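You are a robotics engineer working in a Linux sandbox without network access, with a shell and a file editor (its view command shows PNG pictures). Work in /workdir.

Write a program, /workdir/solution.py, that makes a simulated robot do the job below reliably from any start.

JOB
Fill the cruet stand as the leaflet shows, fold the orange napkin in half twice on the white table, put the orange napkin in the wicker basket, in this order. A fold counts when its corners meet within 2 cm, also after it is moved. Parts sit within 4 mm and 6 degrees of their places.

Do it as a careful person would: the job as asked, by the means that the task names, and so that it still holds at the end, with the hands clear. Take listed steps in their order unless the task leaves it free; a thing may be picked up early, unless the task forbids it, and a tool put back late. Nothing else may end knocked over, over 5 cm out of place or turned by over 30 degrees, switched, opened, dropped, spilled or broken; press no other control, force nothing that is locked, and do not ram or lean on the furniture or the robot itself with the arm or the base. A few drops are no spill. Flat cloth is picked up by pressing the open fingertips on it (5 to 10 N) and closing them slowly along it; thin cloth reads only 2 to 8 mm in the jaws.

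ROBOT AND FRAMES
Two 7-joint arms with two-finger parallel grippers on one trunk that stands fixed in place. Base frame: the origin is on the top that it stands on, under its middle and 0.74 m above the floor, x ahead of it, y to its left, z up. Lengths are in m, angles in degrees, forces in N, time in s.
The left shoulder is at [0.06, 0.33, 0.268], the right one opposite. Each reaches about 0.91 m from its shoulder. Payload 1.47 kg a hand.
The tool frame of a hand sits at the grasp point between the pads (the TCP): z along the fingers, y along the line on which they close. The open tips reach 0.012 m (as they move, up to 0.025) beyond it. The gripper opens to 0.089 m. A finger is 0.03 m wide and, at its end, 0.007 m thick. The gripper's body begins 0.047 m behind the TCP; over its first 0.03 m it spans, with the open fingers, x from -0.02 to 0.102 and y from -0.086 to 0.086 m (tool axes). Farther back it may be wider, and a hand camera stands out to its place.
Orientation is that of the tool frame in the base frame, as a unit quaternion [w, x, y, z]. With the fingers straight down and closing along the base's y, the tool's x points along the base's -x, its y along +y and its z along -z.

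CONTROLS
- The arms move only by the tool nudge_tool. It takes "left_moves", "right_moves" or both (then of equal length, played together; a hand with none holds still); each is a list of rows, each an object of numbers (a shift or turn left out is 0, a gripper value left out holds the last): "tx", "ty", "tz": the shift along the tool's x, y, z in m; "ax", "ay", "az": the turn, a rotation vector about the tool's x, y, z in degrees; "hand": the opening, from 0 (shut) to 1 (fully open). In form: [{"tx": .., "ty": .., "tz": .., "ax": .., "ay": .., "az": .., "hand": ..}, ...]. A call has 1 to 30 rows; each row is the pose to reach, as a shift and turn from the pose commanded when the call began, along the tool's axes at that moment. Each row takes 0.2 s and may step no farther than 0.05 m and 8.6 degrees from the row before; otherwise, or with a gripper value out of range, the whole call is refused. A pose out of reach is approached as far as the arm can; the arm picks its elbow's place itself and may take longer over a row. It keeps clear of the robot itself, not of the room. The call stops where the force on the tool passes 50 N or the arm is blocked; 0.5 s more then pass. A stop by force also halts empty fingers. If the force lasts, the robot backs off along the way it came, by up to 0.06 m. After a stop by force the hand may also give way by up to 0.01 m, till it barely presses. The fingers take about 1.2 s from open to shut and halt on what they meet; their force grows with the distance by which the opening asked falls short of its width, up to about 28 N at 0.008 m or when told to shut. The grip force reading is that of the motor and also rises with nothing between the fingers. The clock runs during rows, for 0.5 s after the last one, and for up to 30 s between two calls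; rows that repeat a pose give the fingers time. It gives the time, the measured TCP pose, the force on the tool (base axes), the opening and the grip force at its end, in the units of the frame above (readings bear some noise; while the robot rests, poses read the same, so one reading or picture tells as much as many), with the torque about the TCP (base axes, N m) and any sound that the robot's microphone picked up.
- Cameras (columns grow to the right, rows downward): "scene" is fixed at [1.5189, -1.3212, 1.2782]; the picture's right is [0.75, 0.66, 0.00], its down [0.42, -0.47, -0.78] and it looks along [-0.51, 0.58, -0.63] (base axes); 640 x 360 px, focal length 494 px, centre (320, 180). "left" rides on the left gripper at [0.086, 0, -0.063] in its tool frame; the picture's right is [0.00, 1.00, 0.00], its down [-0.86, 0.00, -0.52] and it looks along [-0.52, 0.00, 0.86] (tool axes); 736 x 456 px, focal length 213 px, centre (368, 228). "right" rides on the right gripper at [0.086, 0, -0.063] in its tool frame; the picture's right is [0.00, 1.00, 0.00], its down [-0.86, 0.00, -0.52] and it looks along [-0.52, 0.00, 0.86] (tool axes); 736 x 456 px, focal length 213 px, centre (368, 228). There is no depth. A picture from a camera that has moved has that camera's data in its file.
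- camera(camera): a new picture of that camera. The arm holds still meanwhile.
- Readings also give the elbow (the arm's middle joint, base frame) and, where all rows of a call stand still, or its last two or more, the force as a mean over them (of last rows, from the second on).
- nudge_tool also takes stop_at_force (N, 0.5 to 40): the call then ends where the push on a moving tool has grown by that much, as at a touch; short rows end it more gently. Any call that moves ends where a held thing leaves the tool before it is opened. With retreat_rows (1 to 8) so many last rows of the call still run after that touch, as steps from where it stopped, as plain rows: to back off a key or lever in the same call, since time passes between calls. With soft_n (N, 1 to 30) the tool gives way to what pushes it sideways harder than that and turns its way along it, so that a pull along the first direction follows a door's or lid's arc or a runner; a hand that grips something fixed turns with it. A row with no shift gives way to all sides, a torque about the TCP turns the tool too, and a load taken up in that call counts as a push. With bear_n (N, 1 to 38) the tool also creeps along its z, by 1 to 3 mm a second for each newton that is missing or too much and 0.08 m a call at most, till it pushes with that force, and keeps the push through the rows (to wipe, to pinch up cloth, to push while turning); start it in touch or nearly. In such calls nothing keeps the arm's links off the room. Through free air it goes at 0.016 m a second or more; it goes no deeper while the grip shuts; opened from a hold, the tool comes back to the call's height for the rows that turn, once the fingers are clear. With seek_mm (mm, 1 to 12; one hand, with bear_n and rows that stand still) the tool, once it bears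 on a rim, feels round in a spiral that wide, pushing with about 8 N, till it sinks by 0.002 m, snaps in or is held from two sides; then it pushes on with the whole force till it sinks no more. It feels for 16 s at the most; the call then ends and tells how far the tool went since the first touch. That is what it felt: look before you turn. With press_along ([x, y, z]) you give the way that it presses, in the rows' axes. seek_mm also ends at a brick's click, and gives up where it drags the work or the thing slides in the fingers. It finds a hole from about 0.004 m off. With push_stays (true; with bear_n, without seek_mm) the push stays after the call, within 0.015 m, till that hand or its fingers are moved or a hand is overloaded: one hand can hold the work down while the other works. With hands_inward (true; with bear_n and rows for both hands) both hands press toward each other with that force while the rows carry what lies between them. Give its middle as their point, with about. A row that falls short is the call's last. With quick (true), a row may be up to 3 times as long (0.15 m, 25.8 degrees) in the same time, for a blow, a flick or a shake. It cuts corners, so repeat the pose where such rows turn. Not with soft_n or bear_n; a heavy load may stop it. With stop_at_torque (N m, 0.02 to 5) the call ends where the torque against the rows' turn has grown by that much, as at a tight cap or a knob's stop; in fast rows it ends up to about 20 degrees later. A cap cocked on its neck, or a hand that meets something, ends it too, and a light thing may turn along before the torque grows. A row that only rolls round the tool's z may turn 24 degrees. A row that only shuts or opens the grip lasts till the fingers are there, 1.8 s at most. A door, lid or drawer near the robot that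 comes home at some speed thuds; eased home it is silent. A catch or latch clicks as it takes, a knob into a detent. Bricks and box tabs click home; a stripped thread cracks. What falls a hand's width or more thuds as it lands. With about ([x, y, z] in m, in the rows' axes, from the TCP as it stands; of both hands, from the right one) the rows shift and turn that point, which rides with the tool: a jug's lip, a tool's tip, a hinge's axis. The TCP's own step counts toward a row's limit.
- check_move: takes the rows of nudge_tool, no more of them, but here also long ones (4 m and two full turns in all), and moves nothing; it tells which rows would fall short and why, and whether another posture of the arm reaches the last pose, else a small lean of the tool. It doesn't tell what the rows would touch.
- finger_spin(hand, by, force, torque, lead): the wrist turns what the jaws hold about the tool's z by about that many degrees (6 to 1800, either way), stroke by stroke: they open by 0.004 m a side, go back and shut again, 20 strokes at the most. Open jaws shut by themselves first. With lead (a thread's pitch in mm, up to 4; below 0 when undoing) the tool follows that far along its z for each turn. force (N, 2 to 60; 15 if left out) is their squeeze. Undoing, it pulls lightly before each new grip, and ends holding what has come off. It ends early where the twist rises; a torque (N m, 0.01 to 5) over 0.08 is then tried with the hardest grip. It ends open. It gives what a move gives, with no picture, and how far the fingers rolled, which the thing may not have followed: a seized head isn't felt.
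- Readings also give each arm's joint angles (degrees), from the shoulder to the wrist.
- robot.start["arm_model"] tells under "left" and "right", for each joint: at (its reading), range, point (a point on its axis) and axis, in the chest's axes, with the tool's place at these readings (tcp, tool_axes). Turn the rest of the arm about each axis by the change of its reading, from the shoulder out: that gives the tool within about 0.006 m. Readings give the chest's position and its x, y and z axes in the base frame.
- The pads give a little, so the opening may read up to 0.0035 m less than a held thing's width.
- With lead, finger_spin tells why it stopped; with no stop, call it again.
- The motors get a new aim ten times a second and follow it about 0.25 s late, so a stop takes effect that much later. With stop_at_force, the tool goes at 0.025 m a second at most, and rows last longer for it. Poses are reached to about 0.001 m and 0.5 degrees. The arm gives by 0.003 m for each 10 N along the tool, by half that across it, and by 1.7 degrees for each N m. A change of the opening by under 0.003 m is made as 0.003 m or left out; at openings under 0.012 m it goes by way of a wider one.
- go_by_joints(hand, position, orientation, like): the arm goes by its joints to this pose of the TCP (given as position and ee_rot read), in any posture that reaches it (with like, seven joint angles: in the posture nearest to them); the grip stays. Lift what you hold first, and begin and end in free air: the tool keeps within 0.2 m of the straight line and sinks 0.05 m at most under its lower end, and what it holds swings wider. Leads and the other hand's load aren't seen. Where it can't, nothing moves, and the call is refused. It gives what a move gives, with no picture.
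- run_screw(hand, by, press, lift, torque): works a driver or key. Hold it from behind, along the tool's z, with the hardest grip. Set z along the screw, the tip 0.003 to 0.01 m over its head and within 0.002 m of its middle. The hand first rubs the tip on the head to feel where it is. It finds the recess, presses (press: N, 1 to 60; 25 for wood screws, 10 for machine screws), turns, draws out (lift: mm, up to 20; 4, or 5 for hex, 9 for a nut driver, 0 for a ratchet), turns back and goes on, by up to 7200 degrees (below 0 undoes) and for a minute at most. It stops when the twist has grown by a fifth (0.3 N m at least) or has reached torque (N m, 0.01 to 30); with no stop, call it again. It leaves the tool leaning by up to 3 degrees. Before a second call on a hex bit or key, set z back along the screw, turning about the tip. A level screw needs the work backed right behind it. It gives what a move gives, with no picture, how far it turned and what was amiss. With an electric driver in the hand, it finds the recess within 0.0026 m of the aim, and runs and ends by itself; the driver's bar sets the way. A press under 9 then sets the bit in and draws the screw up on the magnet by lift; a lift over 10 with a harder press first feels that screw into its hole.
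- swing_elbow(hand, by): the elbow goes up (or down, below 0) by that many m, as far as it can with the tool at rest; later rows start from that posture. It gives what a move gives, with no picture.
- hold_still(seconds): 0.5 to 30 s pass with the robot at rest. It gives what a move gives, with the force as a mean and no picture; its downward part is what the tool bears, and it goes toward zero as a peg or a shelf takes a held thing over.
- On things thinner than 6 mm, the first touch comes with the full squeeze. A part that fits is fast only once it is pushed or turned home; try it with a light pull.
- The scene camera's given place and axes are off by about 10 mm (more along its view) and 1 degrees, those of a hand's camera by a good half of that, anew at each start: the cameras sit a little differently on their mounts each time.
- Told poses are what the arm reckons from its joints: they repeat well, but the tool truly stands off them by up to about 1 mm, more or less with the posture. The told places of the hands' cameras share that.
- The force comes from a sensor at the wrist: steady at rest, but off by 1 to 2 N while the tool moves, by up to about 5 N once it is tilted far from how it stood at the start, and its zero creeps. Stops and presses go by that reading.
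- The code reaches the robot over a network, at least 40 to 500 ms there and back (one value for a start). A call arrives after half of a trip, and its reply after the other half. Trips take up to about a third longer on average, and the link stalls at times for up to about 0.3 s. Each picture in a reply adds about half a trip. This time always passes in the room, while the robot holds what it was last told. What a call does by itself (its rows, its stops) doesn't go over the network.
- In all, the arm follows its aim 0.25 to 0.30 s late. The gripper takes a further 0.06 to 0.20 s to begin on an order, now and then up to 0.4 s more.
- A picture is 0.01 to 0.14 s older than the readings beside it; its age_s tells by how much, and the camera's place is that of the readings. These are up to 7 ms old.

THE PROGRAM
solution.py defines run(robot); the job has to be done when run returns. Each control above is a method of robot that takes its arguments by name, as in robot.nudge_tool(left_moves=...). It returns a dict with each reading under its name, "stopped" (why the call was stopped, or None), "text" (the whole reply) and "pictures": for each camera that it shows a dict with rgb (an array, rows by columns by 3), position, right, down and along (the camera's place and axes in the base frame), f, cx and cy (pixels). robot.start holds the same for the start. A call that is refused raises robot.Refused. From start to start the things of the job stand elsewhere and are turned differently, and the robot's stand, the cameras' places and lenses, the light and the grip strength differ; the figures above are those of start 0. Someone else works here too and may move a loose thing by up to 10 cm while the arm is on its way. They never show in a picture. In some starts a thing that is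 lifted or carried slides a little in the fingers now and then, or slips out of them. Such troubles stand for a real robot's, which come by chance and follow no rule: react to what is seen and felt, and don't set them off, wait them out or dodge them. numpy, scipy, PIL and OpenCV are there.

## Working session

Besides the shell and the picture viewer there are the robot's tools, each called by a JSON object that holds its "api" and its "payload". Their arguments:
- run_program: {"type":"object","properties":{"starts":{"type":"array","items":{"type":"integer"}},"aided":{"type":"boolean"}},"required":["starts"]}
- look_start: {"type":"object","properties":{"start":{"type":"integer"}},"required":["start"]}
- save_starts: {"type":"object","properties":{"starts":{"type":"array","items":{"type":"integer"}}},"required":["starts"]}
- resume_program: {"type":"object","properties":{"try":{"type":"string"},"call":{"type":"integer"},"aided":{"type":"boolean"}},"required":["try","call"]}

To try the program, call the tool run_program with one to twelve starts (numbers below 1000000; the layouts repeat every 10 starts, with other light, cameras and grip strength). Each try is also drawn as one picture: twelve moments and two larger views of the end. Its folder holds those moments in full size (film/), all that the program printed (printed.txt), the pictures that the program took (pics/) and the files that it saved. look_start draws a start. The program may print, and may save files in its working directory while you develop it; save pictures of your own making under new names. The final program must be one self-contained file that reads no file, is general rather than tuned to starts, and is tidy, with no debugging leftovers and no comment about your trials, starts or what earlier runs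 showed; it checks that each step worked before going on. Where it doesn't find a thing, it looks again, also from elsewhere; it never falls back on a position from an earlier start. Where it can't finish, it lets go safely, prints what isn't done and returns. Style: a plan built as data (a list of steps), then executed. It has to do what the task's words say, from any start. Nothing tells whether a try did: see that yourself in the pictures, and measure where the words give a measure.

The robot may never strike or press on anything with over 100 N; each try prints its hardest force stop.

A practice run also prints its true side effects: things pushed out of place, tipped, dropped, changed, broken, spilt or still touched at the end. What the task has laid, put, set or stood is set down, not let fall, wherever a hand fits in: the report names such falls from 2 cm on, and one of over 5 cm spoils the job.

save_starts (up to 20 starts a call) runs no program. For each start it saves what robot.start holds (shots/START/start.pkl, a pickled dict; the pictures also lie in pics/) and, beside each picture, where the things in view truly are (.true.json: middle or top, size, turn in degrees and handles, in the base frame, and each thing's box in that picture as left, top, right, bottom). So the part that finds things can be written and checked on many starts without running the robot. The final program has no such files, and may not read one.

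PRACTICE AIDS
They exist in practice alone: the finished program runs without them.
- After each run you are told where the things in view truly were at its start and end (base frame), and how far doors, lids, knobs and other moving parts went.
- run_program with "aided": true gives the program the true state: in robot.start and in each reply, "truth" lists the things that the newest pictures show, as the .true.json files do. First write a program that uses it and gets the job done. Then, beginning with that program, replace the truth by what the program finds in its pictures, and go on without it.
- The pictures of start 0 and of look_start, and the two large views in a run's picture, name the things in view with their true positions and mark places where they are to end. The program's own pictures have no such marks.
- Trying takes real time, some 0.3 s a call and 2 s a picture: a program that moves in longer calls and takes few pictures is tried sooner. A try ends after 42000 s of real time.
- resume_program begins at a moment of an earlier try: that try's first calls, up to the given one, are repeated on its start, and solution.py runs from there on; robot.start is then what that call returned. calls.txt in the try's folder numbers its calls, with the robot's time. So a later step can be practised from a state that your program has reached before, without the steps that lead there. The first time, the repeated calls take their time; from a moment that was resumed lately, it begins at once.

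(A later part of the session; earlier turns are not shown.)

```bash
cd /workdir && cat src/a_base.py src/b_view.py
```

```text
import itertools
from collections import namedtuple

import cv2
import numpy as np
from scipy import ndimage
from scipy.optimize import least_squares
from scipy.spatial import KDTree
from scipy.spatial.transform import Rotation

# ------------------------------------------------------------------ the robot

HANDS = ("left", "right")
SHOULDER = {"left": np.array([0.06, 0.33, 0.268]), "right": np.array([0.06, -0.33, 0.268])}
FULL_OPENING, FINGER_WIDTH, FINGER_END = 0.089, 0.03, 0.007
TIP = 0.025                  # how far nearly shut fingertips reach beyond the TCP
WRIST_BACK, WRIST_SIDE = 0.247, 0.076
UPPER_ARM, FOREARM = 0.2977, 0.3511
LEAST_ARM_RISE = {"left": 15.0, "right": 19.5}   # the elbows stay this far up, to pass over things
UP = np.array([0.0, 0.0, 1.0])
MOUNT_SPREAD = np.array([0.005] * 3 + [0.008] * 3)   # how far a hand camera may sit off its told place

Pose = namedtuple("Pose", "p R")


class Trouble(Exception):
    """A step did not work out."""


class Slipped(Trouble):
    """A held thing left the fingers."""


def heading(degrees):
    return np.array([np.cos(np.radians(degrees)), np.sin(np.radians(degrees))])


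def bearing(v):
    return float(np.degrees(np.arctan2(v[1], v[0])))


def wrap(degrees):
    return (degrees + 180.0) % 360.0 - 180.0


def unit(v):
    return v / (np.linalg.norm(v, axis=-1, keepdims=True) + 1e-12)


def spin(degrees):
    return Rotation.from_euler("z", degrees, degrees=True).as_matrix()


def tip_over(lean):
    """The turn that tips the vertical toward the level vector lean (its length in degrees)."""
    return Rotation.from_rotvec([-lean[1], lean[0], 0.0], degrees=True).as_matrix()


def attitude(camera_side, lean=(0.0, 0.0)):
    """Fingers down, the camera toward the bearing camera_side, the wrist leaning by lean."""
    return tip_over(lean) @ spin(camera_side) @ np.diag([1.0, -1.0, -1.0])


def lean_of(axis):
    """The lean of an upward axis, as tip_over takes it."""
    return unit(axis[:2]) * np.degrees(np.arccos(np.clip(axis[2], -1, 1)))


def side_and_lean(R):
    lean = lean_of(-R[:, 2])
    return bearing(tip_over(lean).T @ R[:, 0]), lean


def at_tip(point, R):
    return Pose(np.asarray(point, float) - TIP * R[:, 2], R)


def tip_of(pose):
    return pose.p + TIP * pose.R[:, 2]


def lowest(pose):
    """The height of the fingertips' lowest edge."""
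    return tip_of(pose)[2] - FINGER_WIDTH / 2 * abs(pose.R[2, 0])


def shifted(pose, by):
    return Pose(pose.p + by, pose.R)


def elbow_and_wrist(hand, flange, axis=UP):
    """Where the arm's joints are, from its shoulder and with the elbow up, for a hand along axis behind flange."""
    flange = flange - SHOULDER[hand]
    wrist = flange - WRIST_SIDE * unit(flange - (flange @ axis) * axis)
    d = np.linalg.norm(wrist)
    cosine = (UPPER_ARM ** 2 + d ** 2 - FOREARM ** 2) / (2 * UPPER_ARM * d)
    rise = np.arccos(np.clip(cosine, -1, 1)) + np.arcsin(wrist[2] / d)
    return UPPER_ARM * np.r_[np.cos(rise) * unit(wrist[:2]), np.sin(rise)], wrist


def within_reach(hand, pose, rise=None):
    """Whether the arm holds the pose with its upper arm rising enough, and not folded tight."""
    elbow, wrist = elbow_and_wrist(hand, pose.p - WRIST_BACK * pose.R[:, 2], pose.R[:, 2])
    return (0.17 < np.linalg.norm(wrist) < 0.635
            and np.degrees(np.arcsin(elbow[2] / UPPER_ARM)) >= (rise or LEAST_ARM_RISE[hand]))


def reaching(hand, tip, side, lean=(0.0, 0.0), pitch_only=False):
    """The pose with the fingertips at tip, leaning no more beyond lean than the arm needs.

    With pitch_only the line between the fingertips keeps its slope.
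    """
    tip = np.asarray(tip, float)
    home = (SHOULDER[hand] - tip)[:2]
    far = np.linalg.norm(home) > 0.45
    way = unit(home) * (1 if far else -1)
    if pitch_only:
        way = heading(side) * np.sign(heading(side) @ way if far else heading(side)[1] * SHOULDER[hand][1])
    for more in range(0, 46, 2):
        pose = at_tip(tip, attitude(side, lean + way * more))
        room = np.linalg.norm((pose.p - WRIST_BACK * pose.R[:, 2] - SHOULDER[hand])[:2])
        if within_reach(hand, pose) and room > (0.245 if tip[2] < 0.2 else 0.2):
            return shifted(pose, UP * FINGER_WIDTH / 2 * abs(pose.R[2, 0]))
    raise Trouble(f"the {hand} hand cannot reach {tip.round(2)}")


def between(a, b, count):
    turn = Rotation.from_matrix(a.R.T @ b.R).as_rotvec()
    return [Pose(a.p + (b.p - a.p) * k / count,
                 a.R @ Rotation.from_rotvec(turn * k / count).as_matrix())
            for k in range(1, count + 1)]


def rows_needed(a, b, step):
    angle = np.degrees(Rotation.from_matrix(a.R.T @ b.R).magnitude())
    return max(1, int(np.ceil(max(np.linalg.norm(b.p - a.p) / step, angle / 8.0))))


class Arms:
    """The robot's controls, in terms of poses in the base frame."""

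    def __init__(self, robot):
        self.robot = robot
        self.state = dict(robot.start)

    def call(self, control, **arguments):
        try:
            reply = getattr(self.robot, control)(**arguments)
        except self.robot.Refused as refusal:
            raise Trouble(f"{control} was refused: {refusal}")
        self.state.update(reply)
        return reply

    def pose(self, hand):
        w, x, y, z = self.state[hand + "_ee_rot"]
        return Pose(np.array(self.state[hand + "_position"], float),
                    Rotation.from_quat([x, y, z, w]).as_matrix())

    def opening(self, hand):
        return self.state[hand + "_opening"]

    def settle(self, hand, **options):
        """Stand still for a moment; returns the force and the torque on the tool."""
        self.call("nudge_tool", **{hand + "_moves": [{}] * 4}, **options)
        return self.wrench(hand)

    def wrench(self, hand):
        return np.array([self.state[hand + "_wrist_force"], self.state[hand + "_torque"]], float)

    def _row(self, hand, goal, opening):
        now = self.pose(hand)
        shift = now.R.T @ (goal.p - now.p)
        turn = Rotation.from_matrix(now.R.T @ goal.R).as_rotvec(degrees=True)
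        row = dict(zip(("tx", "ty", "tz", "ax", "ay", "az"), map(float, (*shift, *turn))))
        if opening is not None:
            row["hand"] = min(1.0, opening / FULL_OPENING)
        return row

    def follow(self, waypoints, step=0.04, opening=None, **options):
        """Lead the hands together through waypoints, each a dict of hand: Pose.

        Returns whether a touch that was asked for (stop_at_force) ended the move.
        """
        last = {hand: self.pose(hand) for hand in waypoints[0]}
        path = []
        for waypoint in waypoints:
            count = max(rows_needed(last[h], waypoint[h], step) for h in last)
            legs = {h: between(last[h], waypoint[h], count) for h in last}
            path += [{h: legs[h][k] for h in last} for k in range(count)]
            last = waypoint
        for part in np.array_split(np.arange(len(path)), -(-len(path) // 20)):
            moves = {h + "_moves": [self._row(h, path[k][h], opening) for k in part] for h in last}
            stopped = self.call("nudge_tool", **moves, **options)["stopped"]
            if stopped and "left the tool" in stopped:
                raise Slipped(stopped)
            if stopped and "as was asked" in stopped:
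                return True
            if stopped:
                raise Trouble(stopped)
        for hand, goal in last.items():
            if np.linalg.norm(self.pose(hand).p - goal.p) > 0.015:
                raise Trouble(f"the {hand} hand fell short of its goal")
        return False

    def move(self, hand, *poses, **options):
        return self.follow([{hand: pose} for pose in poses], **options)

    def arc(self, hand, goal, count=8):
        """Poses from here to goal that turn the hand the way round that its wrist joint allows."""
        now = self.pose(hand)
        (side0, lean0), (side1, lean1) = side_and_lean(now.R), side_and_lean(goal.R)
        out0, out1 = (bearing(pose.p - SHOULDER[hand]) for pose in (now, goal))
        joint = self.state[hand + "_joint angles"][6] * (1 if hand == "left" else -1)
        rough = wrap(side1 - out1) - joint + out1 - out0
        turn = rough + wrap(side1 - side0 - rough)
        return [Pose(now.p + (goal.p - now.p) * t, attitude(side0 + turn * t, lean0 + (lean1 - lean0) * t))
                for t in np.arange(1, count + 1) / count]

    def glide(self, goals, opening=None):
        """Take the hands through free air to their goals, a dict of hand: Pose."""
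        arcs = {hand: self.arc(hand, goal) for hand, goal in goals.items()}
        self.release([dict(zip(arcs, poses)) for poses in zip(*arcs.values())], step=0.045, opening=opening)
        for hand in goals:
            self.raise_elbow(hand)

    def release(self, waypoints, **options):
        """Follow waypoints with hands that are meant to hold nothing."""
        try:
            self.follow(waypoints, **options)
        except Slipped:
            self.follow(waypoints[-1:], **options)

    def rise(self, hand, height, opening=None):
        """Bring the fingertips straight up to at least this height."""
        now = self.pose(hand)
        tip = tip_of(now)
        if tip[2] < height - 0.005:
            top = shifted(now, UP * (height - tip[2]))
            if not within_reach(hand, top):
                top = reaching(hand, tip_of(top), *side_and_lean(now.R))
            first = shifted(now, UP * min(0.05, height - tip[2]))
            self.release([{hand: first}, {hand: top}], step=0.025, opening=opening)

    def grip(self, hands, opening):
        row = {"hand": min(1.0, opening / FULL_OPENING)}
        self.call("nudge_tool", **{hand + "_moves": [row] for hand in hands})

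    def raise_elbow(self, hand):
        """Swing the elbow back up if it has wandered to one side."""
        elbow = np.array(self.state[hand + "_elbow"]) - SHOULDER[hand]
        pose = self.pose(hand)
        out = unit((pose.p - WRIST_BACK * pose.R[:, 2] - SHOULDER[hand])[:2])
        if abs(out[0] * elbow[1] - out[1] * elbow[0]) > 0.25 * abs(elbow[2]):
            self.call("swing_elbow", hand=hand, by=0.15)


# ------------------------------------------------------------------ the things

# A kind's outline lists (height, radius); hoops are its level edges: height, radius and the angle round
# from the front to which they show; paint is the span of heights that bears its colour; cap is the
# height and radius of a circle on its metal top. It is held at the height grasp, or at waist if it has fallen.
Kind = namedtuple("Kind", "outline hoops paint cap radius height grasp grasp_width waist")
BOTTLE = Kind(((0.01, 0.0225), (0.062, 0.0225), (0.086, 0.0095), (0.1, 0.0092)),
              ((0.1, 0.0105, 80), (0.108, 0.0105, 150)),
              (0.035, 0.08), (0.109, 0.008), 0.0225, 0.128, 0.102, 0.021, 0.043)
SHAKER = Kind(((0.015, 0.016), (0.059, 0.016)), ((0.051, 0.016, 75), (0.0595, 0.016, 140)),
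              (0.024, 0.046), (0.062, 0.012), 0.016, 0.066, 0.045, 0.032, 0.036)
CUP = Kind(((0.01, 0.016), (0.045, 0.016)), ((0.045, 0.016, 125), (0.045, 0.0125, 50)),
           (0.02, 0.04), None, 0.016, 0.066, 0.039, 0.032, 0.031)
Cruet = namedtuple("Cruet", "name kind tint ring")
PAD = 0.013                  # the grasp height of a cruet lies this far beyond the TCP

# The stand in its own frame: x from the handle toward the small rings.
BOARD_HALF, BOARD_TOP, RING_TOP = np.array([0.0678, 0.1097]), 0.012, 0.0317
RINGS = ([(-0.0236, 0.072 * k, 0.0252) for k in (-1, 0, 1)]
         + [(0.0424, 0.056 * k, 0.0187) for k in (-1.5, -0.5, 0.5, 1.5)])
HANDLE = np.array([(-0.063, y, z) for y, z in ((-0.036, 0.012), (-0.036, 0.143), (-0.03, 0.155), (-0.018, 0.16),
                                               (0.018, 0.16), (0.03, 0.155), (0.036, 0.143), (0.036, 0.012))])

# What the leaflet shows, in its order; a tint is lightness, redness and yellowness.
LEAFLET = [Cruet("oil bottle", BOTTLE, (0.33, 0.08, 0.31), 0),
           Cruet("green sauce bottle", BOTTLE, (0.28, -0.14, 0.27), 1),
           Cruet("vinegar bottle", BOTTLE, (0.22, 0.26, 0.07), 2),
           Cruet("salt shaker", SHAKER, (0.48, 0.02, 0.0), 3),
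           Cruet("pepper shaker", SHAKER, (0.15, 0.12, 0.08), 4),
           Cruet("paprika shaker", SHAKER, (0.28, 0.33, 0.13), 5),
           Cruet("toothpick holder", CUP, (0.27, -0.03, -0.2), 6)]
TRAY_FLOOR = 0.004
TRAVEL_HEIGHT = 0.18         # fingertips this high pass over the stand and the bottles
BASKET_HALF, BASKET_RIM = np.array([0.12, 0.12]), 0.038
NAPKIN_HALF = 0.1715
WORK_AREA = (0.2, 0.86, -0.72, 0.78)


# ------------------------------------------------------------------ pictures

def finger_reach(opening):
    """How far the fingertips reach beyond the TCP at this opening."""
    return TIP - 0.055 * (1 - np.sqrt(1 - (max(0.0, opening - 0.018) / 0.11) ** 2))


class View:
    """A picture with its camera, balanced so that the white table reads 1 in each colour."""

    def __init__(self, picture, mount, hand=None, opening=0.0):
        self.told = np.array(picture["position"]), np.stack([picture[k] for k in ("right", "down", "along")], 1)
        self.mount = mount
        self.focal, self.middle = picture["f"], np.array([picture["cx"], picture["cy"]]) - 0.5
        rgb = picture["rgb"].astype(np.float32)
        self.clear = np.ones(rgb.shape[:2], np.float32)
        if hand is not None:
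            self._hide_gripper(hand, opening)
        samples = self.read(rgb, self.project(plane_grid(WORK_AREA, 0.01)))[self.sees(plane_grid(WORK_AREA, 0.01))]
        samples = samples if len(samples) > 200 else rgb[::8, ::8].reshape(-1, 3)
        order = np.argsort(samples.min(1))
        self.tone = cv2.GaussianBlur(rgb / np.median(samples[order[-len(order) // 3:]], 0), (0, 0), 0.6)
        self.light, self.redness, self.yellowness = tints(self.tone)
        self.warmth = self.redness + self.yellowness
        self._slopes = {}

    def _hide_gripper(self, hand, opening):
        gap, end = opening / 2, finger_reach(opening)
        levels = [(end + 0.002, gap - 0.001, gap + 0.009, 0.014), (end - 0.035, gap - 0.001, gap + 0.02, 0.018),
                  (-0.04, gap / 2, 0.045 + 0.38 * opening, 0.021), (-0.075, 0.0, 0.06 + 0.38 * opening, 0.021)]
        for side, pair in itertools.product((-1, 1), zip(levels, levels[1:])):
            corners = [(x, side * y, z) for z, *span, half in pair for y in span for x in (-half, half)]
            self._hide(hand.p + np.array(corners) @ hand.R.T)
        self.clear[int(self.middle[1] + 0.63 * self.focal):] = 0

    def hide_cruet(self, kind, foot):
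        levels = [(max(0.0, RING_TOP - foot[2]), kind.radius), *kind.outline[1:], (kind.height, kind.outline[-1][1])]
        for pair in zip(levels, levels[1:]):
            self._hide(foot + [(*(radius + 0.003) * heading(a), z) for z, radius in pair for a in range(0, 360, 30)])

    def _hide(self, corners):
        self.clear[self.covered_by(corners)] = 0

    def covered_by(self, corners):
        """Which pixels the convex body with these corners covers."""
        hull = cv2.convexHull(np.round(np.clip(self.project(corners), -9999, 9999)).astype(np.int32))
        return cv2.fillConvexPoly(np.zeros(self.clear.shape, np.uint8), hull, 1) > 0

    def camera(self, mount=None):
        """The camera's true place and axes; mount is its shift and turn from the told ones."""
        mount = self.mount if mount is None else mount
        position, axes = self.told
        return position + axes @ mount[:3], axes @ Rotation.from_rotvec(mount[3:]).as_matrix()

    def project(self, points, mount=None):
        position, axes = self.camera(mount)
        local = (points - position) @ axes
        return local[..., :2] / np.maximum(local[..., 2:], 1e-3) * self.focal + self.middle

    @staticmethod
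    def read(image, pixels):
        flat = pixels.reshape(-1, 2).astype(np.float32)
        padded = np.vstack([flat, np.zeros((-len(flat) % 1024, 2), np.float32)]).reshape(-1, 1024, 2)
        values = cv2.remap(image, np.clip(padded, -9, 9999), None, cv2.INTER_LINEAR)
        return values.reshape(-1, *image.shape[2:])[:len(flat)].reshape(*pixels.shape[:-1], *image.shape[2:])

    def sees(self, points):
        return self.read(self.clear, self.project(points)) > 0.99

    def at(self, image, points):
        return self.read(image.astype(np.float32), self.project(points))

    def contrast(self, pixels, normals, blur):
        """How strong an edge runs through the pixels across the normals, from 0 to 1."""
        if blur not in self._slopes:
            smooth = cv2.GaussianBlur(np.log(self.tone + 0.08), (0, 0), blur)
            self._slopes[blur] = [np.gradient(smooth, axis=axis) * (blur + 0.6) for axis in (1, 0)]
        across, down = (self.read(slope, pixels) for slope in self._slopes[blur])
        step = np.linalg.norm(across * normals[..., :1] + down * normals[..., 1:], axis=-1)
        drift = np.linalg.norm(across * normals[..., 1:] - down * normals[..., :1], axis=-1)
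        return np.maximum(step - 0.7 * drift, 0) / (step + 0.2)


def plane_grid(area, step, z=0.0):
    """Points of a level grid over area (x from, x to, y from, y to): rows along y, columns along x."""
    x, y = np.meshgrid(np.arange(area[0], area[1], step), np.arange(area[2], area[3], step))
    return np.stack([x, y, np.full_like(x, z)], -1)


def around(centre, reach):
    return centre[0] - reach, centre[0] + reach, centre[1] - reach, centre[1] + reach


def placed(points, place):
    """Points of a thing's own frame in the base frame; place is its x, y and turn."""
    return points @ spin(place[2]).T + [place[0], place[1], 0.0]


def tints(colour):
    """Lightness, and how much redder than green and greener than blue a colour is."""
    total = colour.sum(-1) + 0.03
    return total / 3, (colour[..., 0] - colour[..., 1]) / total, (colour[..., 1] - colour[..., 2]) / total


def image_normals(view, points, ahead):
    pixels = view.project(points)
    along = unit(view.project(ahead) - pixels)
    return pixels, np.stack([-along[..., 1], along[..., 0]], -1)
```

```bash
cd /workdir && cat src/c_find.py src/d_cruetfind.py
```

```text
# ------------------------------------------------------------------ finding the stand, the basket and the table

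def box_distance(points, half):
    """How far points lie outside (above 0) or inside (below 0) an upright rectangle about the origin."""
    beyond = np.abs(points[..., :2]) - half
    return np.linalg.norm(np.maximum(beyond, 0), axis=-1) + np.minimum(beyond.max(-1), 0)


def balanced(inside, outside):
    return (inside / inside.sum() - outside / outside.sum()).astype(np.float32)


def box_pattern(half):
    def pattern(points):
        distance = box_distance(points, half)
        return balanced(distance < 0, (distance > 0.005) & (distance < 0.03))
    return pattern


def ring_pattern(points):
    off = np.min([np.abs(np.hypot(points[..., 0] - x, points[..., 1] - y) - r) for x, y, r in RINGS], 0)
    return balanced(off < 0.003, (off > 0.004) & (off < 0.01))


def best_place(view, layers, turns, step=0.003):
    """The place where patterns fit best, and how well; layers are (image, height, pattern)."""
    plans = []
    for image, height, _ in layers:
        grid = plane_grid(WORK_AREA, step, height)
        plans.append(view.at(image, grid) * view.sees(grid))
    near = plane_grid(around((0, 0), 55.5 * step), step) + [step / 2, step / 2, 0]
    best = -np.inf, None
    for turn in turns:
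        score = sum(cv2.filter2D(plan, -1, pattern(near @ spin(turn)), borderType=cv2.BORDER_CONSTANT)
                    for plan, (_, _, pattern) in zip(plans, layers))
        spot = np.unravel_index(score.argmax(), score.shape)
        if score[spot] > best[0]:
            best = score[spot], np.array([*grid[spot][:2], turn])
    return best[1], best[0]


def box_outline(half, top, eye, corner):
    """Points on the outline of a low box as seen from eye, and points just ahead of them."""
    points, ahead = [], []
    for out in map(heading, (0, 90, 180, 270)):
        along = np.array([-out[1], out[0]])
        width, length = abs(out @ half), abs(along @ half) - corner
        side = out * width + np.outer(np.linspace(-length, length, 20), along)
        points.append(np.c_[side, np.full(20, 0.0 if eye[:2] @ out > width else top)])
        ahead.append(points[-1] + [*along * 1e-3, 0])
    return np.vstack(points), np.vstack(ahead)


def stand_lines(view, eye):
    turns = np.linspace(0, 2 * np.pi, 28, endpoint=False)
    rings = [np.array([(x + r * np.cos(t), y + r * np.sin(t), RING_TOP) for x, y, r in RINGS for t in turns + lead])
             for lead in (0, 0.01)]
    return [(*rings, view.light, 0.003), (*box_outline(BOARD_HALF, BOARD_TOP, eye, 0.008), -view.light, 0.0)]


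def basket_lines(view, eye):
    return [(*box_outline(BASKET_HALF, BASKET_RIM, eye, 0.03), view.warmth - 0.3 * view.light, 0.0)]


def trace(view, points, ahead, image, ridge, reach):
    """Find lines near where the points show: bright ridges that wide, or else steps down to the outside.

    Returns the points whose line was found, its pixels and its normals.
    """
    pixels, normals = image_normals(view, points, ahead)
    offsets = np.arange(-reach, reach + 0.01, 0.25)
    spots = pixels[:, None] + offsets[:, None] * normals[:, None]
    width = max(1.2, ridge * view.focal / np.linalg.norm(points.mean(0) - view.camera()[0])) if ridge else 0.8
    inner, middle, outer = (view.read(image, spots + k * width * normals[:, None]) for k in (-1, 0, 1))
    strength = middle - 0.75 * np.maximum(inner, outer) - 0.25 * np.minimum(inner, outer) if ridge else inner - outer
    best = strength.argmax(1)
    found = (strength.max(1) > 0.05) & (best > 0) & (best < len(offsets) - 1) & view.sees(points)
    return found, spots[np.arange(len(best)), best], normals


def fit_lines(views, lines_of, place, reaches=(6, 4, 2.5, 1.5), calibrate=False, held=False):
    """Refine a thing's place from its lines; returns it and the share that was found of the lines in view.

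    With calibrate, the views' common camera mount is refined too; with held, the place hardly is.
    """
    mount = views[0].mount
    for reach in reaches:
        traced, shares = [], []
        for view in views:
            eye = (view.camera()[0] - [*place[:2], 0]) @ spin(place[2])
            for points, ahead, image, ridge in lines_of(view, eye):
                found, pixels, normals = trace(view, placed(points, place), placed(ahead, place), image, ridge, reach)
                traced.append((view, points[found], pixels[found], normals[found]))
                shares.append(found[view.sees(placed(points, place))])

        def misses(change):
            errors = [((view.project(placed(points, place + change[:3]), view.mount + change[3:])
                        - pixels) * normals).sum(1) for view, points, pixels, normals in traced]
            steady = change[:3] / [1e-3, 1e-3, 0.5] * ([30, 30, 3] if held else 0.02)
            plausible = (mount + change[3:]) / MOUNT_SPREAD * 0.5 if calibrate else change[3:] * 1e6
            return np.concatenate([*errors, steady, plausible])

        change = least_squares(misses, np.zeros(9), loss=outlier_loss(9), f_scale=0.4,
                               x_scale=[1e-3, 1e-3, 0.5] + [1e-3] * 6, max_nfev=12).x
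        place = place + change[:3]
        if calibrate:
            mount += change[3:]
    shares = np.concatenate(shares)
    return place, shares.sum() / max(len(shares), 15)


def outlier_loss(plain):
    """A loss that forgives outliers, except among the last plain errors."""
    def loss(squares):
        root = np.sqrt(1 + squares)
        values = np.array([2 * (root - 1), 1 / root, -0.5 / root ** 3])
        values[:, -plain:] = squares[-plain:], np.ones(plain), np.zeros(plain)
        return values
    return loss


def ring_of(cruet, stand, front=0.0):
    """Where the cruet's foot belongs in the stand, or that far in front of there."""
    x, y, _ = RINGS[cruet.ring]
    return placed(np.array([x + front, y, BOARD_TOP]), stand)


def spot_stand(view):
    """Roughly where the stand is, or None."""
    brown = (view.light < 0.55) & (view.warmth > 0.06)
    layers = [(brown, BOARD_TOP, box_pattern(BOARD_HALF)), (3 * view.light, RING_TOP, ring_pattern)]
    place, score = best_place(view, layers, range(-180, 180, 5))
    return place if score > 0.6 else None


def fit_stand(view, place, seated):
    """The stand's exact place, if it stands within a few millimetres of place; else None."""
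    for cruet in seated:
        view.hide_cruet(cruet.kind, ring_of(cruet, place))
    place, share = fit_lines([view], stand_lines, place, (3, 2, 1.5))
    return place if share > 0.4 else None


def fit_mount(views, known=None):
    """Set the views' common camera mount so that they agree on the stand's place; returns that, or None."""
    places = [spot_stand(view) for view in views]
    if any(place is None for place in places):
        return None
    rings = np.array([(x, y, RING_TOP) for x, y, _ in RINGS])
    pixels = [view.project(placed(rings, place)) for view, place in zip(views, places)]

    def misses(guess):
        errors = [view.project(placed(rings, guess[:3]), guess[3:]) - seen for view, seen in zip(views, pixels)]
        return np.r_[np.ravel(errors), 4 * guess[3:] / MOUNT_SPREAD]

    guess = least_squares(misses, np.r_[places[0], np.zeros(6)], x_scale=[1e-3, 1e-3, 0.5] + [1e-3] * 6).x
    views[0].mount[:] = guess[3:]
    place, share = fit_lines(views, stand_lines, guess[:3], (6, 4, 2.5, 1.5, 1.5), calibrate=True)
    if known is not None and np.linalg.norm(place[:2] - known[:2]) < 0.006:
        place, share = fit_lines(views, stand_lines, known, (5, 2.5, 1.5), calibrate=True, held=True)
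    return place if share > 0.75 else None


def find_basket(view):
    tan = (view.light > 0.15) & (view.warmth > 0.12) & (view.yellowness > 0.8 * view.redness)
    place, score = best_place(view, [(tan, BASKET_RIM / 2, box_pattern(BASKET_HALF))], range(-45, 45, 5))
    place, share = fit_lines([view], basket_lines, place)
    return place if score > 0.55 and share > 0.4 else None


# ------------------------------------------------------------------ finding cruets

SURE = 0.12                  # the score from which a cruet counts as seen
UPRIGHT = np.eye(3)


def lying(way):
    """The axes of a cruet that lies with its top toward the bearing way."""
    return tip_over(90 * heading(way)) @ spin(way)


def cruet_marks(kind, feet, axes, eye):
    """For cruets at feet, seen from eye: points on their edges, points just ahead, and painted points."""
    toward = ((eye - feet) @ axes)[:, None]
    distance, front = np.hypot(toward[..., 0], toward[..., 1]), np.arctan2(toward[..., 1], toward[..., 0])
    heights, radii = np.array(kind.outline).T
    hoops = kind.hoops
    if axes is not UPRIGHT:
        hoops = [(top, radius, 60) for top, radius, _ in ((0.0, kind.radius, 0), hoops[0])]

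    def surface(z, radius, angle):
        return feet[:, None] + np.stack(np.broadcast_arrays(
            radius * np.cos(front + angle), radius * np.sin(front + angle), z), -1) @ axes.T

    def flank(z, side):
        radius = np.interp(z, heights, radii)
        slope = (np.interp(z + 1e-4, heights, radii) - radius) / 1e-4
        reach = np.clip((radius - slope * (z - toward[..., 2])) / distance, -0.9, 0.9)
        return surface(z, radius, side * np.arccos(reach))

    z = np.linspace(heights[0], heights[-1] - 0.001, 12)
    edges = [[flank(z + lead / 100, side) for side in (-1, 1)]
             + [surface(top, radius, np.radians(np.linspace(-span, span, 12)) + lead)
                for top, radius, span in hoops] for lead in (0, 0.02)]
    z, angle = np.repeat(np.linspace(*kind.paint, 4), 3), np.tile([-0.7, 0, 0.7], 4)
    return np.hstack(edges[0]), np.hstack(edges[1]), surface(z, np.interp(z, heights, radii), angle)


def likeness(view, spots, tint=None):
    """How much each row of spots has that tint or, with none given, is grey; from 0 to 1."""
    light, *hue = tints(view.at(view.tone, spots))
    if tint is None:
        off = (np.hypot(*hue) / 0.06) ** 2
    else:
        off = ((np.log(light / tint[0] + 0.01) / 0.7) ** 2
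               + (np.hypot(hue[0] - tint[1], hue[1] - tint[2]) / (0.05 + 0.25 * np.hypot(*tint[1:]))) ** 2)
    shows = view.sees(spots)
    return (np.exp(-off / 2) * shows).sum(1) / (shows.sum(1) + 2)


def cruet_score(views, cruet, feet, axes, step):
    """How much the pictures look as if the cruet were at each of the feet, by its edges and its colour."""
    total, weight = 0.0, 0.1
    for view in views:
        eye = view.camera()[0]
        points, ahead, paint = cruet_marks(cruet.kind, feet, axes, eye)
        size = step * view.focal / np.linalg.norm(points.mean((0, 1)) - eye)
        seen = view.sees(points).reshape(len(feet), -1, 6)
        edges = view.contrast(*image_normals(view, points, ahead), float(np.clip(np.round(size * 0.7) / 2, 0.5, 3)))
        stretches = (edges.reshape(seen.shape) * seen).sum(2) / (seen.sum(2) + 0.1)
        all_round = ((np.sqrt(stretches) * seen.sum(2)).sum(1) / (seen.sum((1, 2)) + 2)) ** 2
        if cruet.kind.cap:
            height, radius = cruet.kind.cap
            cap = np.array([(*radius * heading(a), height) for a in range(0, 360, 30)]) @ axes.T
            all_round *= 0.6 + 0.6 * likeness(view, feet[:, None] + cap)
        shown = seen.mean((1, 2))
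        total, weight = total + all_round * (0.25 + likeness(view, paint, cruet.tint)) * shown, weight + shown
    return total / weight


def find_cruet(views, cruet, centre, reach, floor):
    """The foot of the cruet standing at height floor within reach of centre, and how sure that is."""
    step = min(0.004, reach / 3)
    while True:
        feet = plane_grid(around(centre, reach + 1e-6), step, floor).reshape(-1, 3)
        score = cruet_score(views, cruet, feet, UPRIGHT, step)
        centre = feet[score.argmax()]
        if step < 0.0004:
            return centre, score.max()
        step, reach = step / 2.5, step * 1.6


def find_fallen(views, cruet, centre, reach):
    """The waist of the cruet lying within reach of centre, the bearing of its top, and how sure that is."""
    kind, step = cruet.kind, 0.004
    height = kind.radius + TRAY_FLOOR / 2
    waists = plane_grid(around(centre, reach), step, height).reshape(-1, 3)
    patches = waists[:, None] + [(*0.008 * heading(a), 0) for a in range(0, 360, 60)]
    waists = waists[np.argsort(sum(likeness(view, patches, cruet.tint) for view in views))[-1000:]]
    ways = np.arange(0, 360, 10)
    while True:
        score = np.array([cruet_score(views, cruet, waists - kind.waist * lying(way)[:, 2], lying(way), step)
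                          for way in ways])
        row, column = np.unravel_index(score.argmax(), score.shape)
        if step < 0.001:
            return waists[column], wrap(ways[row]), score.max()
        waists = plane_grid(around(waists[column], 1.6 * step + 1e-6), step / 2.5, height).reshape(-1, 3)
        ways, step = ways[row] + np.linspace(-1, 1, 9) * 3000 * step, step / 2.5


def bare_spot(view, near):
    """A place near that one with bare white table all round it."""
    step = 0.004
    grid = plane_grid(around(near, 0.2), step)
    bare = (view.at((view.light > 0.6) & (np.abs(view.warmth) < 0.06), grid) > 0.5) & view.sees(grid)
    room = ndimage.distance_transform_edt(np.pad(bare, 1))[1:-1, 1:-1] * step
    merit = np.minimum(room, 0.08) - 0.15 * np.linalg.norm(grid[..., :2] - near, axis=-1)
    return grid[np.unravel_index(merit.argmax(), merit.shape)][:2]
```

```bash
cd /workdir && cat src/f_eyes.py src/g_cruets.py src/j_plan.py
```

```text
# ------------------------------------------------------------------ looking

LOOKOUTS = {"left": ((0.55, 0.25), (0.55, 0.5), (0.6, 0.1), (0.42, 0.3)),
            "right": ((0.62, -0.4), (0.6, -0.2), (0.62, -0.55))}
# From where the stand is looked at to calibrate a camera: offsets from its middle, and the camera's side.
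# The turns show how the camera is shifted and tipped; the views from far apart show how it is rolled.
STATIONS = {"left": (((0, 0.03), 90), ((0.03, -0.04), 0), ((0, 0), -90), ((0.03, 0.17), 0)),
            "right": (((0, 0), 90), ((0.03, 0.06), 0), ((0, -0.03), -90), ((0.03, -0.16), 0))}


class Eyes:
    """The cameras, and what they have shown of the things that stay on the table."""

    def __init__(self, arms):
        self.arms = arms
        self.mounts = {camera: np.zeros(6) for camera in ("scene", *HANDS)}
        self.stand = self.basket = self.table_edge = None

    def look(self, camera):
        picture = self.arms.call("camera", camera=camera)["pictures"][camera]
        if camera == "scene":
            return View(picture, self.mounts[camera])
        return View(picture, self.mounts[camera], self.arms.pose(camera), self.arms.opening(camera))

    def look_from(self, hand, tip, side, lean=20):
        """Look with the fingertips at tip and the camera toward side; the lean turns the view straight down."""
        self.arms.rise(hand, min(tip[2], TRAVEL_HEIGHT))
        self.arms.glide({hand: reaching(hand, tip, side, -lean * heading(side))}, FULL_OPENING)
        return self.look(hand)

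    def look_down(self, hand, spot, height):
        side = float(np.clip(bearing(np.asarray(spot) - SHOULDER[hand][:2]), -30, 30))
        return self.look_from(hand, [*(spot - 0.04 * heading(side)), height], side)

    def search(self, hand, finder, name):
        """Look from one place after another until finder finds its thing."""
        views = itertools.chain(map(self.look, (hand, "scene")),
                                (self.look_down(hand, np.array(spot), 0.31) for spot in LOOKOUTS[hand]))
        for view in views:
            found = finder(view)
            if found is not None:
                return found
        raise Trouble(f"the {name} is nowhere to be seen")

    def calibrate(self):
        """Find the stand, and from views of its rings the true mounts of the hands' cameras."""
        arms = self.arms
        arms.follow([{hand: Pose(np.r_[arms.pose(hand).p[:2], 0.36], arms.pose(hand).R) for hand in HANDS}])
        right = arms.pose("right")
        arms.move("right", Pose(np.r_[0.5, right.p[1:]], right.R))
        self.stand = self.search("left", spot_stand, "cruet stand")
        self.park("left")
        self._calibrate("right", known=False)
        self._calibrate("left", known=True)

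    def _calibrate(self, hand, known):
        for attempt in range(3):
            self.mounts[hand][:] = 0
            views = [self.look_from(hand, [*(self.stand[:2] + offset), 0.21 + 0.015 * attempt], side)
                     for offset, side in STATIONS[hand]]
            place = fit_mount(views, self.stand if known else None)
            if place is not None:
                self.stand = place
                return self.park(hand)
            self.stand, known = self.search(hand, spot_stand, "cruet stand"), False
        raise Trouble(f"the {hand} camera does not show the stand's rings clearly")

    def park(self, hand):
        y = max(self.stand[1] + 0.42, 0.3) if hand == "left" else min(self.stand[1] - 0.25, -0.3)
        self.arms.rise(hand, TRAVEL_HEIGHT)
        self.arms.glide({hand: reaching(hand, [0.5, y, 0.28], 0)})

    def stand_stays(self, view, seated):
        """Whether the stand shows where it stood; a slight shift is taken note of."""
        place = fit_stand(view, self.stand, seated)
        shift = np.inf if place is None else np.linalg.norm(place[:2] - self.stand[:2])
        if 0.0025 < shift < 0.005:
            self.stand = place
        return shift < 0.005

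    def find_stand_again(self, hand, seated):
        """Find the stand by its rings or, once the bottles hide those, by the outer two bottles."""
        def finder(view):
            if len(seated) < 3:
                return spot_stand(view)
            (first, sure), (last, surer) = (find_cruet([view], cruet, self.stand, 0.2, BOARD_TOP)
                                            for cruet in (LEAFLET[0], LEAFLET[2]))
            turn = wrap(bearing(last - first) - 90)
            middle = (first + last)[:2] / 2 - RINGS[1][0] * heading(turn)
            return np.r_[middle, turn] if min(sure, surer) > SURE else None

        for height in (0.2, 0.22, 0.19, 0.25):
            before = self.stand
            view = self.look_from(hand, [before[0] + 0.04, before[1], height], 0, 10)
            rough = finder(view)
            self.stand = self.search(hand, finder, "cruet stand") if rough is None else rough
            place = fit_stand(view, self.stand, seated)
            if place is not None and np.linalg.norm(place[:2] - before[:2]) < 0.02:
                self.stand = place
                return
        raise Trouble("the stand does not show clearly")


def detour(start, goal, clearance, enough):
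    """A place to go by, so that the way from start to goal keeps clear of things; places may hold a turn."""
    share = np.linspace(0, 1, 11)[:, None]
    enough = min(enough, clearance(start), clearance(goal))

    def cost(via):
        room = min(map(clearance, np.vstack([start + (via - start) * share, via + (goal - via) * share])))
        length = np.linalg.norm((via - start)[:2]) + np.linalg.norm((goal - via)[:2])
        return length - 20 * min(room, enough) + 1e-4 * np.linalg.norm(via - (start + goal) / 2)

    choices = [middle + np.arange(-0.15, 0.16, 0.03) for middle in (start + goal)[:2] / 2]
    choices += [np.linspace(first, last, 3) for first, last in zip(start[2:], goal[2:])]
    return min(map(np.array, itertools.product(*choices)), key=cost)


# ------------------------------------------------------------------ filling the stand

CARRY_HEIGHT = 0.05          # a carried cruet's foot clears the rings and the basket, and little more
OVER_LEAFLET = 27.0          # the rise of the upper arm at which it passes over the leaflet
MOST_LEAN = 10.5             # a hand that leans more would touch the bottles in the stand
LANE = -135.0                # a fallen cruet is laid with its top this way, where the hand has room to lean

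# How a hand sits on a lying cruet: its camera toward the top (turn 0) or the foot (180), leaning toward
# the top by pitch, and rolled about the cruet.
Style = namedtuple("Style", "turn pitch roll")
FROM_ABOVE = [Style(*angles) for angles in itertools.product((0, 180), range(-20, 21, 10), range(-21, 22, 7))]
FOR_TIPPING = Style(180, 55, 0)


def hand_room(pose, opening, rods):
    """How far the hand keeps from upright rods, each x, y, radius and top."""
    balls = [(0.092, 0, -0.068, 0.028), (0.05, 0, -0.09, 0.025), (-0.03, 0, -0.105, 0.035), (0, 0, -0.07, 0.025),
             (0, 0, -0.13, 0.04), (0, 0, -0.19, 0.04)]
    for side in (-1, 1):
        balls += [(x, side * (opening / 2 + 0.003), 0.01, 0.007) for x in (-0.008, 0.008)]
        balls += [(0, side * (opening / 2 + 0.006), -0.02, 0.015), (0, side * (0.034 + 0.38 * opening), -0.066, 0.02)]
    balls = np.array(balls)
    centres = pose.p + balls[:, :3] @ pose.R.T
    aside = np.linalg.norm(centres[:, None, :2] - rods[:, :2], axis=2) - rods[:, 2]
    return (np.hypot(np.maximum(aside, 0), np.maximum(centres[:, 2:] - rods[:, 3], 0)) - balls[:, 3:]).min()


def fallen_grasp(kind, waist, way, style):
    """The pose that has the pads round a lying cruet's waist, and the fingertips off the table."""
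    tilt = Rotation.from_euler("yx", [style.pitch, style.roll], degrees=True).as_matrix()
    R = spin(way) @ tilt @ attitude(style.turn)
    pose = Pose(waist - PAD * R[:, 2], R)
    gap = lowest(pose) - abs(R[2, 1]) * (kind.radius + 0.016)
    return shifted(pose, UP * max(0.0, TRAY_FLOOR + 0.001 - gap))


class Hold(namedtuple("Hold", "foot grasp")):
    """A cruet in the hand: where its foot was, and the hand's pose, as it was grasped."""

    def pose(self, place, height, side=None):
        """The hand's pose that has the foot over place, turned so that the camera is toward side."""
        turn = spin(0 if side is None else side - side_and_lean(self.grasp.R)[0])
        return Pose(np.r_[place[:2], height] + turn @ (self.grasp.p - self.foot), turn @ self.grasp.R)

    def foot_at(self, pose):
        return pose.p + pose.R @ self.grasp.R.T @ (self.foot - self.grasp.p)


class Cruets:
    """Takes the cruets from the tray to their rings, with the right hand."""

    hand = "right"

    def __init__(self, arms, eyes):
        self.arms, self.eyes = arms, eyes
        self.feet = {}
        self.seated = []
        self.spare = None

    def _spots(self):
        beside = self.eyes.stand[:2] + [0.19, -0.26]
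        return beside, beside + [0, 0.18], beside - [0, 0.12]

    def _views(self, spot):
        return [self.eyes.look_from(self.hand, [spot[0], spot[1] - 0.07, 0.2], -90),
                self.eyes.look_from(self.hand, [spot[0] + 0.03, spot[1], 0.2], 0)]

    def survey(self):
        """Find every cruet, and a bare place beside them."""
        for spot in self._spots():
            views = self._views(spot)
            if self.spare is None:
                self.spare = bare_spot(views[0], spot - [0.1, 0.13])
            for cruet in LEAFLET:
                if cruet not in self.feet:
                    foot, score = find_cruet(views, cruet, spot, 0.24, TRAY_FLOOR)
                    if score > SURE:
                        self.feet[cruet] = foot
            if len(self.feet) == len(LEAFLET):
                return
        raise Trouble("not found: " + ", ".join(cruet.name for cruet in LEAFLET if cruet not in self.feet))

    def put_in_stand(self, cruet):
        arms, hand = self.arms, self.hand
        for attempt in range(8):
            try:
                if attempt:
                    self._find_again(cruet)
                hold = self._pick(cruet)
                if hold and cruet.kind is not BOTTLE and np.linalg.norm(side_and_lean(hold.grasp.R)[1]) > MOST_LEAN:
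                    self._set_down(cruet, hold, self._nearer_place(cruet))
                    hold = self._pick(cruet)
                if not hold:
                    continue
                if not (self._bring_to_stand(cruet, hold) and self._seat(cruet, hold)):
                    self._set_down(cruet, hold, hold.foot)
                    self.eyes.find_stand_again(hand, self.seated)
                elif self._leave(cruet):
                    return
            except Slipped:
                arms.grip([hand], 2 * cruet.kind.radius + 0.014)
                self.feet[cruet] = np.r_[tip_of(arms.pose(hand))[:2], TRAY_FLOOR]
        raise Trouble(f"the {cruet.name} did not get into its ring")

    def _find_again(self, cruet):
        """Look for the cruet, first where it was last; if it has fallen over, stand it up."""
        for spot in (self.feet[cruet][:2], *self._spots()):
            views = self._views(spot)
            foot, stands = find_cruet(views, cruet, spot, 0.2, TRAY_FLOOR)
            waist, way, lies = find_fallen(views, cruet, spot, 0.2)
            if max(stands, lies) > SURE:
                self.feet[cruet] = foot if stands >= lies else self._stand_up(cruet, waist, way)
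                return
        raise Trouble(f"the {cruet.name} is nowhere to be seen")

    def _stand_up(self, cruet, waist, way):
        """Lay a fallen cruet on the spare place, take it anew and tip it upright; returns its foot."""
        arms, hand, kind = self.arms, self.hand, cruet.kind
        for _ in range(6):
            ready = np.linalg.norm(waist[:2] - self.spare) < 0.03 and abs(wrap(way - LANE)) < 20
            style = FOR_TIPPING if ready else self._roomiest_style(cruet, waist, way)
            expected = fallen_grasp(kind, waist, way, style)
            arms.rise(hand, TRAVEL_HEIGHT)
            arms.glide({hand: shifted(expected, UP * 0.16)}, 2 * kind.radius + 0.018)
            arms.move(hand, shifted(expected, UP * 0.09))
            planned, (waist, way, score) = way, find_fallen([self.eyes.look(hand)], cruet, waist, 0.08)
            grasp = fallen_grasp(kind, waist, way, style)
            if score < SURE:
                break
            if np.linalg.norm(grasp.p - expected.p) > 0.02 or abs(wrap(way - planned)) > 25:
                continue
            arms.move(hand, shifted(grasp, UP * 0.06), grasp, step=0.01, stop_at_force=4)
            if arms.pose(hand).p[2] > grasp.p[2] + 0.6 * kind.radius:
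                break
            arms.grip([hand], 0.0)
            if abs(arms.opening(hand) - 2 * kind.radius) > 0.006:
                raise Slipped("the fingers missed")
            if ready:
                R = attitude(LANE, (90 - style.pitch) * heading(LANE))
                self._put_on_spare(cruet, Pose(np.r_[self.spare, kind.waist] - PAD * R[:, 2], R))
                return np.r_[self.spare, 0.0]
            waist, way = np.r_[self.spare, kind.radius], LANE
            self._put_on_spare(cruet, fallen_grasp(kind, waist, way, style._replace(roll=0)))
        return np.r_[waist[:2], TRAY_FLOOR]

    def _roomiest_style(self, cruet, waist, way):
        rods, outward = self._rods(cruet), bearing(waist - SHOULDER[self.hand])

        def merit(style):
            grasp = fallen_grasp(cruet.kind, waist, way, style)
            if abs(wrap(way + style.turn - outward)) > 150 or not all(
                    within_reach(self.hand, shifted(grasp, UP * up), OVER_LEAFLET - 3) for up in (0, 0.16)):
                return -np.inf
            room = hand_room(grasp, 2 * cruet.kind.radius + 0.018, rods)
            return min(room, 0.012) - 1e-4 * (abs(style.pitch) + 2 * abs(style.roll))

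        style = max(FROM_ABOVE, key=merit)
        if merit(style) < -0.01:
            raise Trouble(f"the {cruet.name} has fallen where the hand cannot get at it")
        return style

    def _put_on_spare(self, cruet, goal):
        """Take a cruet held by its waist over what stands in the way, set it down at goal and let go."""
        arms, hand, rods = self.arms, self.hand, self._rods(cruet)
        start = arms.pose(hand)
        near = KDTree(np.linspace(start.p[:2], goal.p[:2], 12)).query(rods[:, :2])[0] < 0.11
        travel = np.linalg.norm((goal.p - start.p)[:2]) > 0.05
        lift = UP * (max(rods[near, 3], default=0.035) + 0.015 if travel else 0.035)
        arms.move(hand, shifted(start, lift), step=0.01)
        arms.move(hand, *arms.arc(hand, shifted(goal, lift if travel else UP * 0.025)), step=0.02)
        arms.move(hand, shifted(goal, -UP * 0.015), step=0.01, stop_at_force=3)
        self._check_hold(cruet.kind)
        arms.grip([hand], 2 * cruet.kind.radius + 0.018)

    def _grasp(self, kind, foot):
        side = bearing(foot - SHOULDER[self.hand])
        for lean in range(0, 40, 2):
            R = attitude(side, -lean * heading(side))
            pose = Pose(foot + UP * kind.grasp - PAD * R[:, 2], R)
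            if all(within_reach(self.hand, shifted(pose, UP * up), OVER_LEAFLET) for up in (0, 0.06)):
                return pose
        raise Trouble("a cruet stands out of reach")

    def _pick(self, cruet):
        """Grasp and lift the cruet; returns the Hold, or None where it has to be approached anew."""
        arms, hand, kind = self.arms, self.hand, cruet.kind
        expected = self.feet[cruet]
        grasp = self._grasp(kind, expected)
        arms.rise(hand, TRAVEL_HEIGHT)
        high = reaching(hand, np.r_[expected[:2], TRAVEL_HEIGHT], *side_and_lean(grasp.R))
        arms.glide({hand: high}, kind.grasp_width + 0.026)
        if arms.move(hand, shifted(grasp, UP * 0.062), stop_at_force=8):
            return None
        above = self.eyes.look(hand)
        foot, score = find_cruet([above], cruet, expected, 0.03, expected[2])
        if score < SURE or np.linalg.norm(foot - expected) > 0.012:
            return None
        self.feet[cruet] = foot
        grasp = self._grasp(kind, foot)
        if arms.move(hand, shifted(grasp, UP * 0.05), grasp, step=0.01, stop_at_force=5):
            return None
        close = self.eyes.look(hand)
        if find_cruet([close], cruet, foot, 0.005, foot[2])[1] < SURE:
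            return None
        foot = max((find_cruet([above, close], cruet, foot, 0.006, floor) for floor in {0.0, foot[2]}),
                   key=lambda found: found[1] + 2 * found[0][2])[0]
        arms.move(hand, self._grasp(kind, foot))
        arms.grip([hand], 0.0)
        grasp = arms.pose(hand)
        if abs(arms.opening(hand) - kind.grasp_width) > 0.006:
            raise Slipped("the fingers missed")
        hold = Hold(foot + grasp.R[:, 1] * ((grasp.p - foot) @ grasp.R[:, 1]), grasp)
        arms.move(hand, hold.pose(hold.foot, CARRY_HEIGHT), step=0.01)
        self._check_hold(kind)
        return hold

    def _check_hold(self, kind):
        if self.arms.opening(self.hand) < kind.grasp_width - 0.008:
            raise Slipped("the fingers are empty")

    def _rods(self, cruet):
        """The tall things other than the cruet, as upright rods: x, y, radius and top."""
        stand = self.eyes.stand
        rods = [(x, y, 0.005, top) for x, y, top in placed(HANDLE, stand)]
        for other, foot in self.feet.items():
            if other != cruet:
                (x, y, z), kind = ring_of(other, stand) if other in self.seated else foot, other.kind
                rods += [(x, y, kind.radius, z + min(kind.height, 0.075)), (x, y, 0.011, z + kind.height)]
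        return np.array(rods)

    def _clearance(self, cruet):
        """A function that tells how far the cruet, carried at a place, keeps from the other tall things."""
        rods = self._rods(cruet)
        return lambda place: (np.linalg.norm(rods[:, :2] - place, axis=1) - rods[:, 2]).min() - cruet.kind.radius

    def _nearer_place(self, cruet):
        """Among the places that other cruets have left, one that has room and is easier to reach."""
        clearance = self._clearance(cruet)
        return min((self.feet[other] for other in self.seated), key=lambda foot: max(
            np.linalg.norm(foot - SHOULDER[self.hand]), 0.7) - 2 * min(clearance(foot[:2]), 0.03))

    def _carry(self, cruet, hold, goal, side=None):
        via = detour(hold.foot_at(self.arms.pose(self.hand))[:2], goal[:2], self._clearance(cruet), 0.03)
        self.arms.move(self.hand, *[hold.pose(place, CARRY_HEIGHT, side) for place in (via, goal)], step=0.025)
        self._check_hold(cruet.kind)

    def _bring_to_stand(self, cruet, hold):
        """Carry the cruet to the front of its ring; returns whether the stand is seen in its place."""
        entry = ring_of(cruet, self.eyes.stand, 0.06)
        self._carry(cruet, hold, entry, self.eyes.stand[2])
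        view = self.eyes.look(self.hand)
        view.hide_cruet(cruet.kind, np.r_[entry[:2], CARRY_HEIGHT])
        return self.eyes.stand_stays(view, self.seated)

    def _seat(self, cruet, hold):
        """Lower the cruet into its ring; on the rim, feel which side bears and shift away. Returns whether it is in."""
        arms, hand, stand = self.arms, self.hand, self.eyes.stand
        aim, height = ring_of(cruet, stand)[:2], CARRY_HEIGHT
        for _ in range(6):
            arms.move(hand, hold.pose(aim, height, stand[2]), step=0.02)
            unloaded = arms.settle(hand)
            self._check_hold(cruet.kind)
            arms.move(hand, hold.pose(aim, BOARD_TOP - 0.005, stand[2]), step=0.01, stop_at_force=3)
            height = hold.foot_at(arms.pose(hand))[2]
            if height < RING_TOP - 0.004:
                return True
            force, torque = arms.settle(hand, bear_n=4, push_stays=True) - unloaded
            torque -= np.cross(np.r_[aim, RING_TOP] - arms.pose(hand).p, force)
            arms.move(hand, shifted(arms.pose(hand), UP * 0.007))
            aim, height = aim - 0.0015 * unit(np.array([-torque[1], torque[0]])), height + 0.007
        arms.move(hand, *[hold.pose(ring_of(cruet, stand, front), CARRY_HEIGHT, stand[2]) for front in (0, 0.06)],
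                  step=0.02)
        return False

    def _set_down(self, cruet, hold, place):
        side = side_and_lean(hold.grasp.R)[0]
        self._carry(cruet, hold, place, side)
        self.arms.move(self.hand, hold.pose(place, -0.005, side), step=0.01, stop_at_force=3)
        self._release(cruet)
        self.feet[cruet] = place

    def _release(self, cruet):
        self._check_hold(cruet.kind)
        self.arms.grip([self.hand], cruet.kind.grasp_width + 0.014)
        self.arms.rise(self.hand, cruet.kind.height + BOARD_TOP + 0.02)

    def _leave(self, cruet):
        """Let go and rise; returns whether the cruet is seen standing in its ring."""
        eyes = self.eyes
        self._release(cruet)
        view = eyes.look(self.hand)
        foot, score = find_cruet([view], cruet, ring_of(cruet, eyes.stand), 0.003, BOARD_TOP)
        if not eyes.stand_stays(view, self.seated + [cruet]):
            eyes.find_stand_again(self.hand, self.seated)
        if score > 0.6 * SURE and np.linalg.norm(foot - ring_of(cruet, eyes.stand)) < 0.01:
            self.seated.append(cruet)
            return True
        self.feet[cruet] = foot
        return False


# ------------------------------------------------------------------ the plan

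Step = namedtuple("Step", "what action arguments", defaults=[()])


def make_plan(arms):
    eyes = Eyes(arms)
    cruets, napkin = Cruets(arms, eyes), Napkin(arms, eyes)
    return [Step("find the cruet stand", eyes.calibrate),
            Step("find the cruets", cruets.survey),
            *[Step(f"put the {cruet.name} in its ring", cruets.put_in_stand, (cruet,)) for cruet in LEAFLET],
            Step("fold the napkin in half", napkin.fold_once),
            Step("fold the napkin in half again", napkin.fold_again),
            Step("put the napkin in the basket", napkin.put_in_basket)]


def let_go(arms):
    """Set down whatever the hands still hold, and lift them clear."""
    for hand in HANDS:
        try:
            if arms.state[hand + "_finger_force"] > 8:
                now = arms.pose(hand)
                arms.move(hand, shifted(now, -UP * max(0.0, tip_of(now)[2] - 0.01)), step=0.01, stop_at_force=3)
                arms.grip([hand], arms.opening(hand) + 0.02)
            arms.rise(hand, TRAVEL_HEIGHT)
        except Trouble as trouble:
            print(f"The {hand} hand could not be taken clear: {trouble}")


def run(robot):
    arms = Arms(robot)
    plan = make_plan(arms)
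    for number, step in enumerate(plan):
        try:
            step.action(*step.arguments)
        except Trouble as trouble:
            print(f"Could not {step.what}: {trouble}")
            print("Not done: " + "; ".join(later.what for later in plan[number:]))
            break
    else:
        print("The stand is filled, and the napkin lies folded in the basket.")
    let_go(arms)
```

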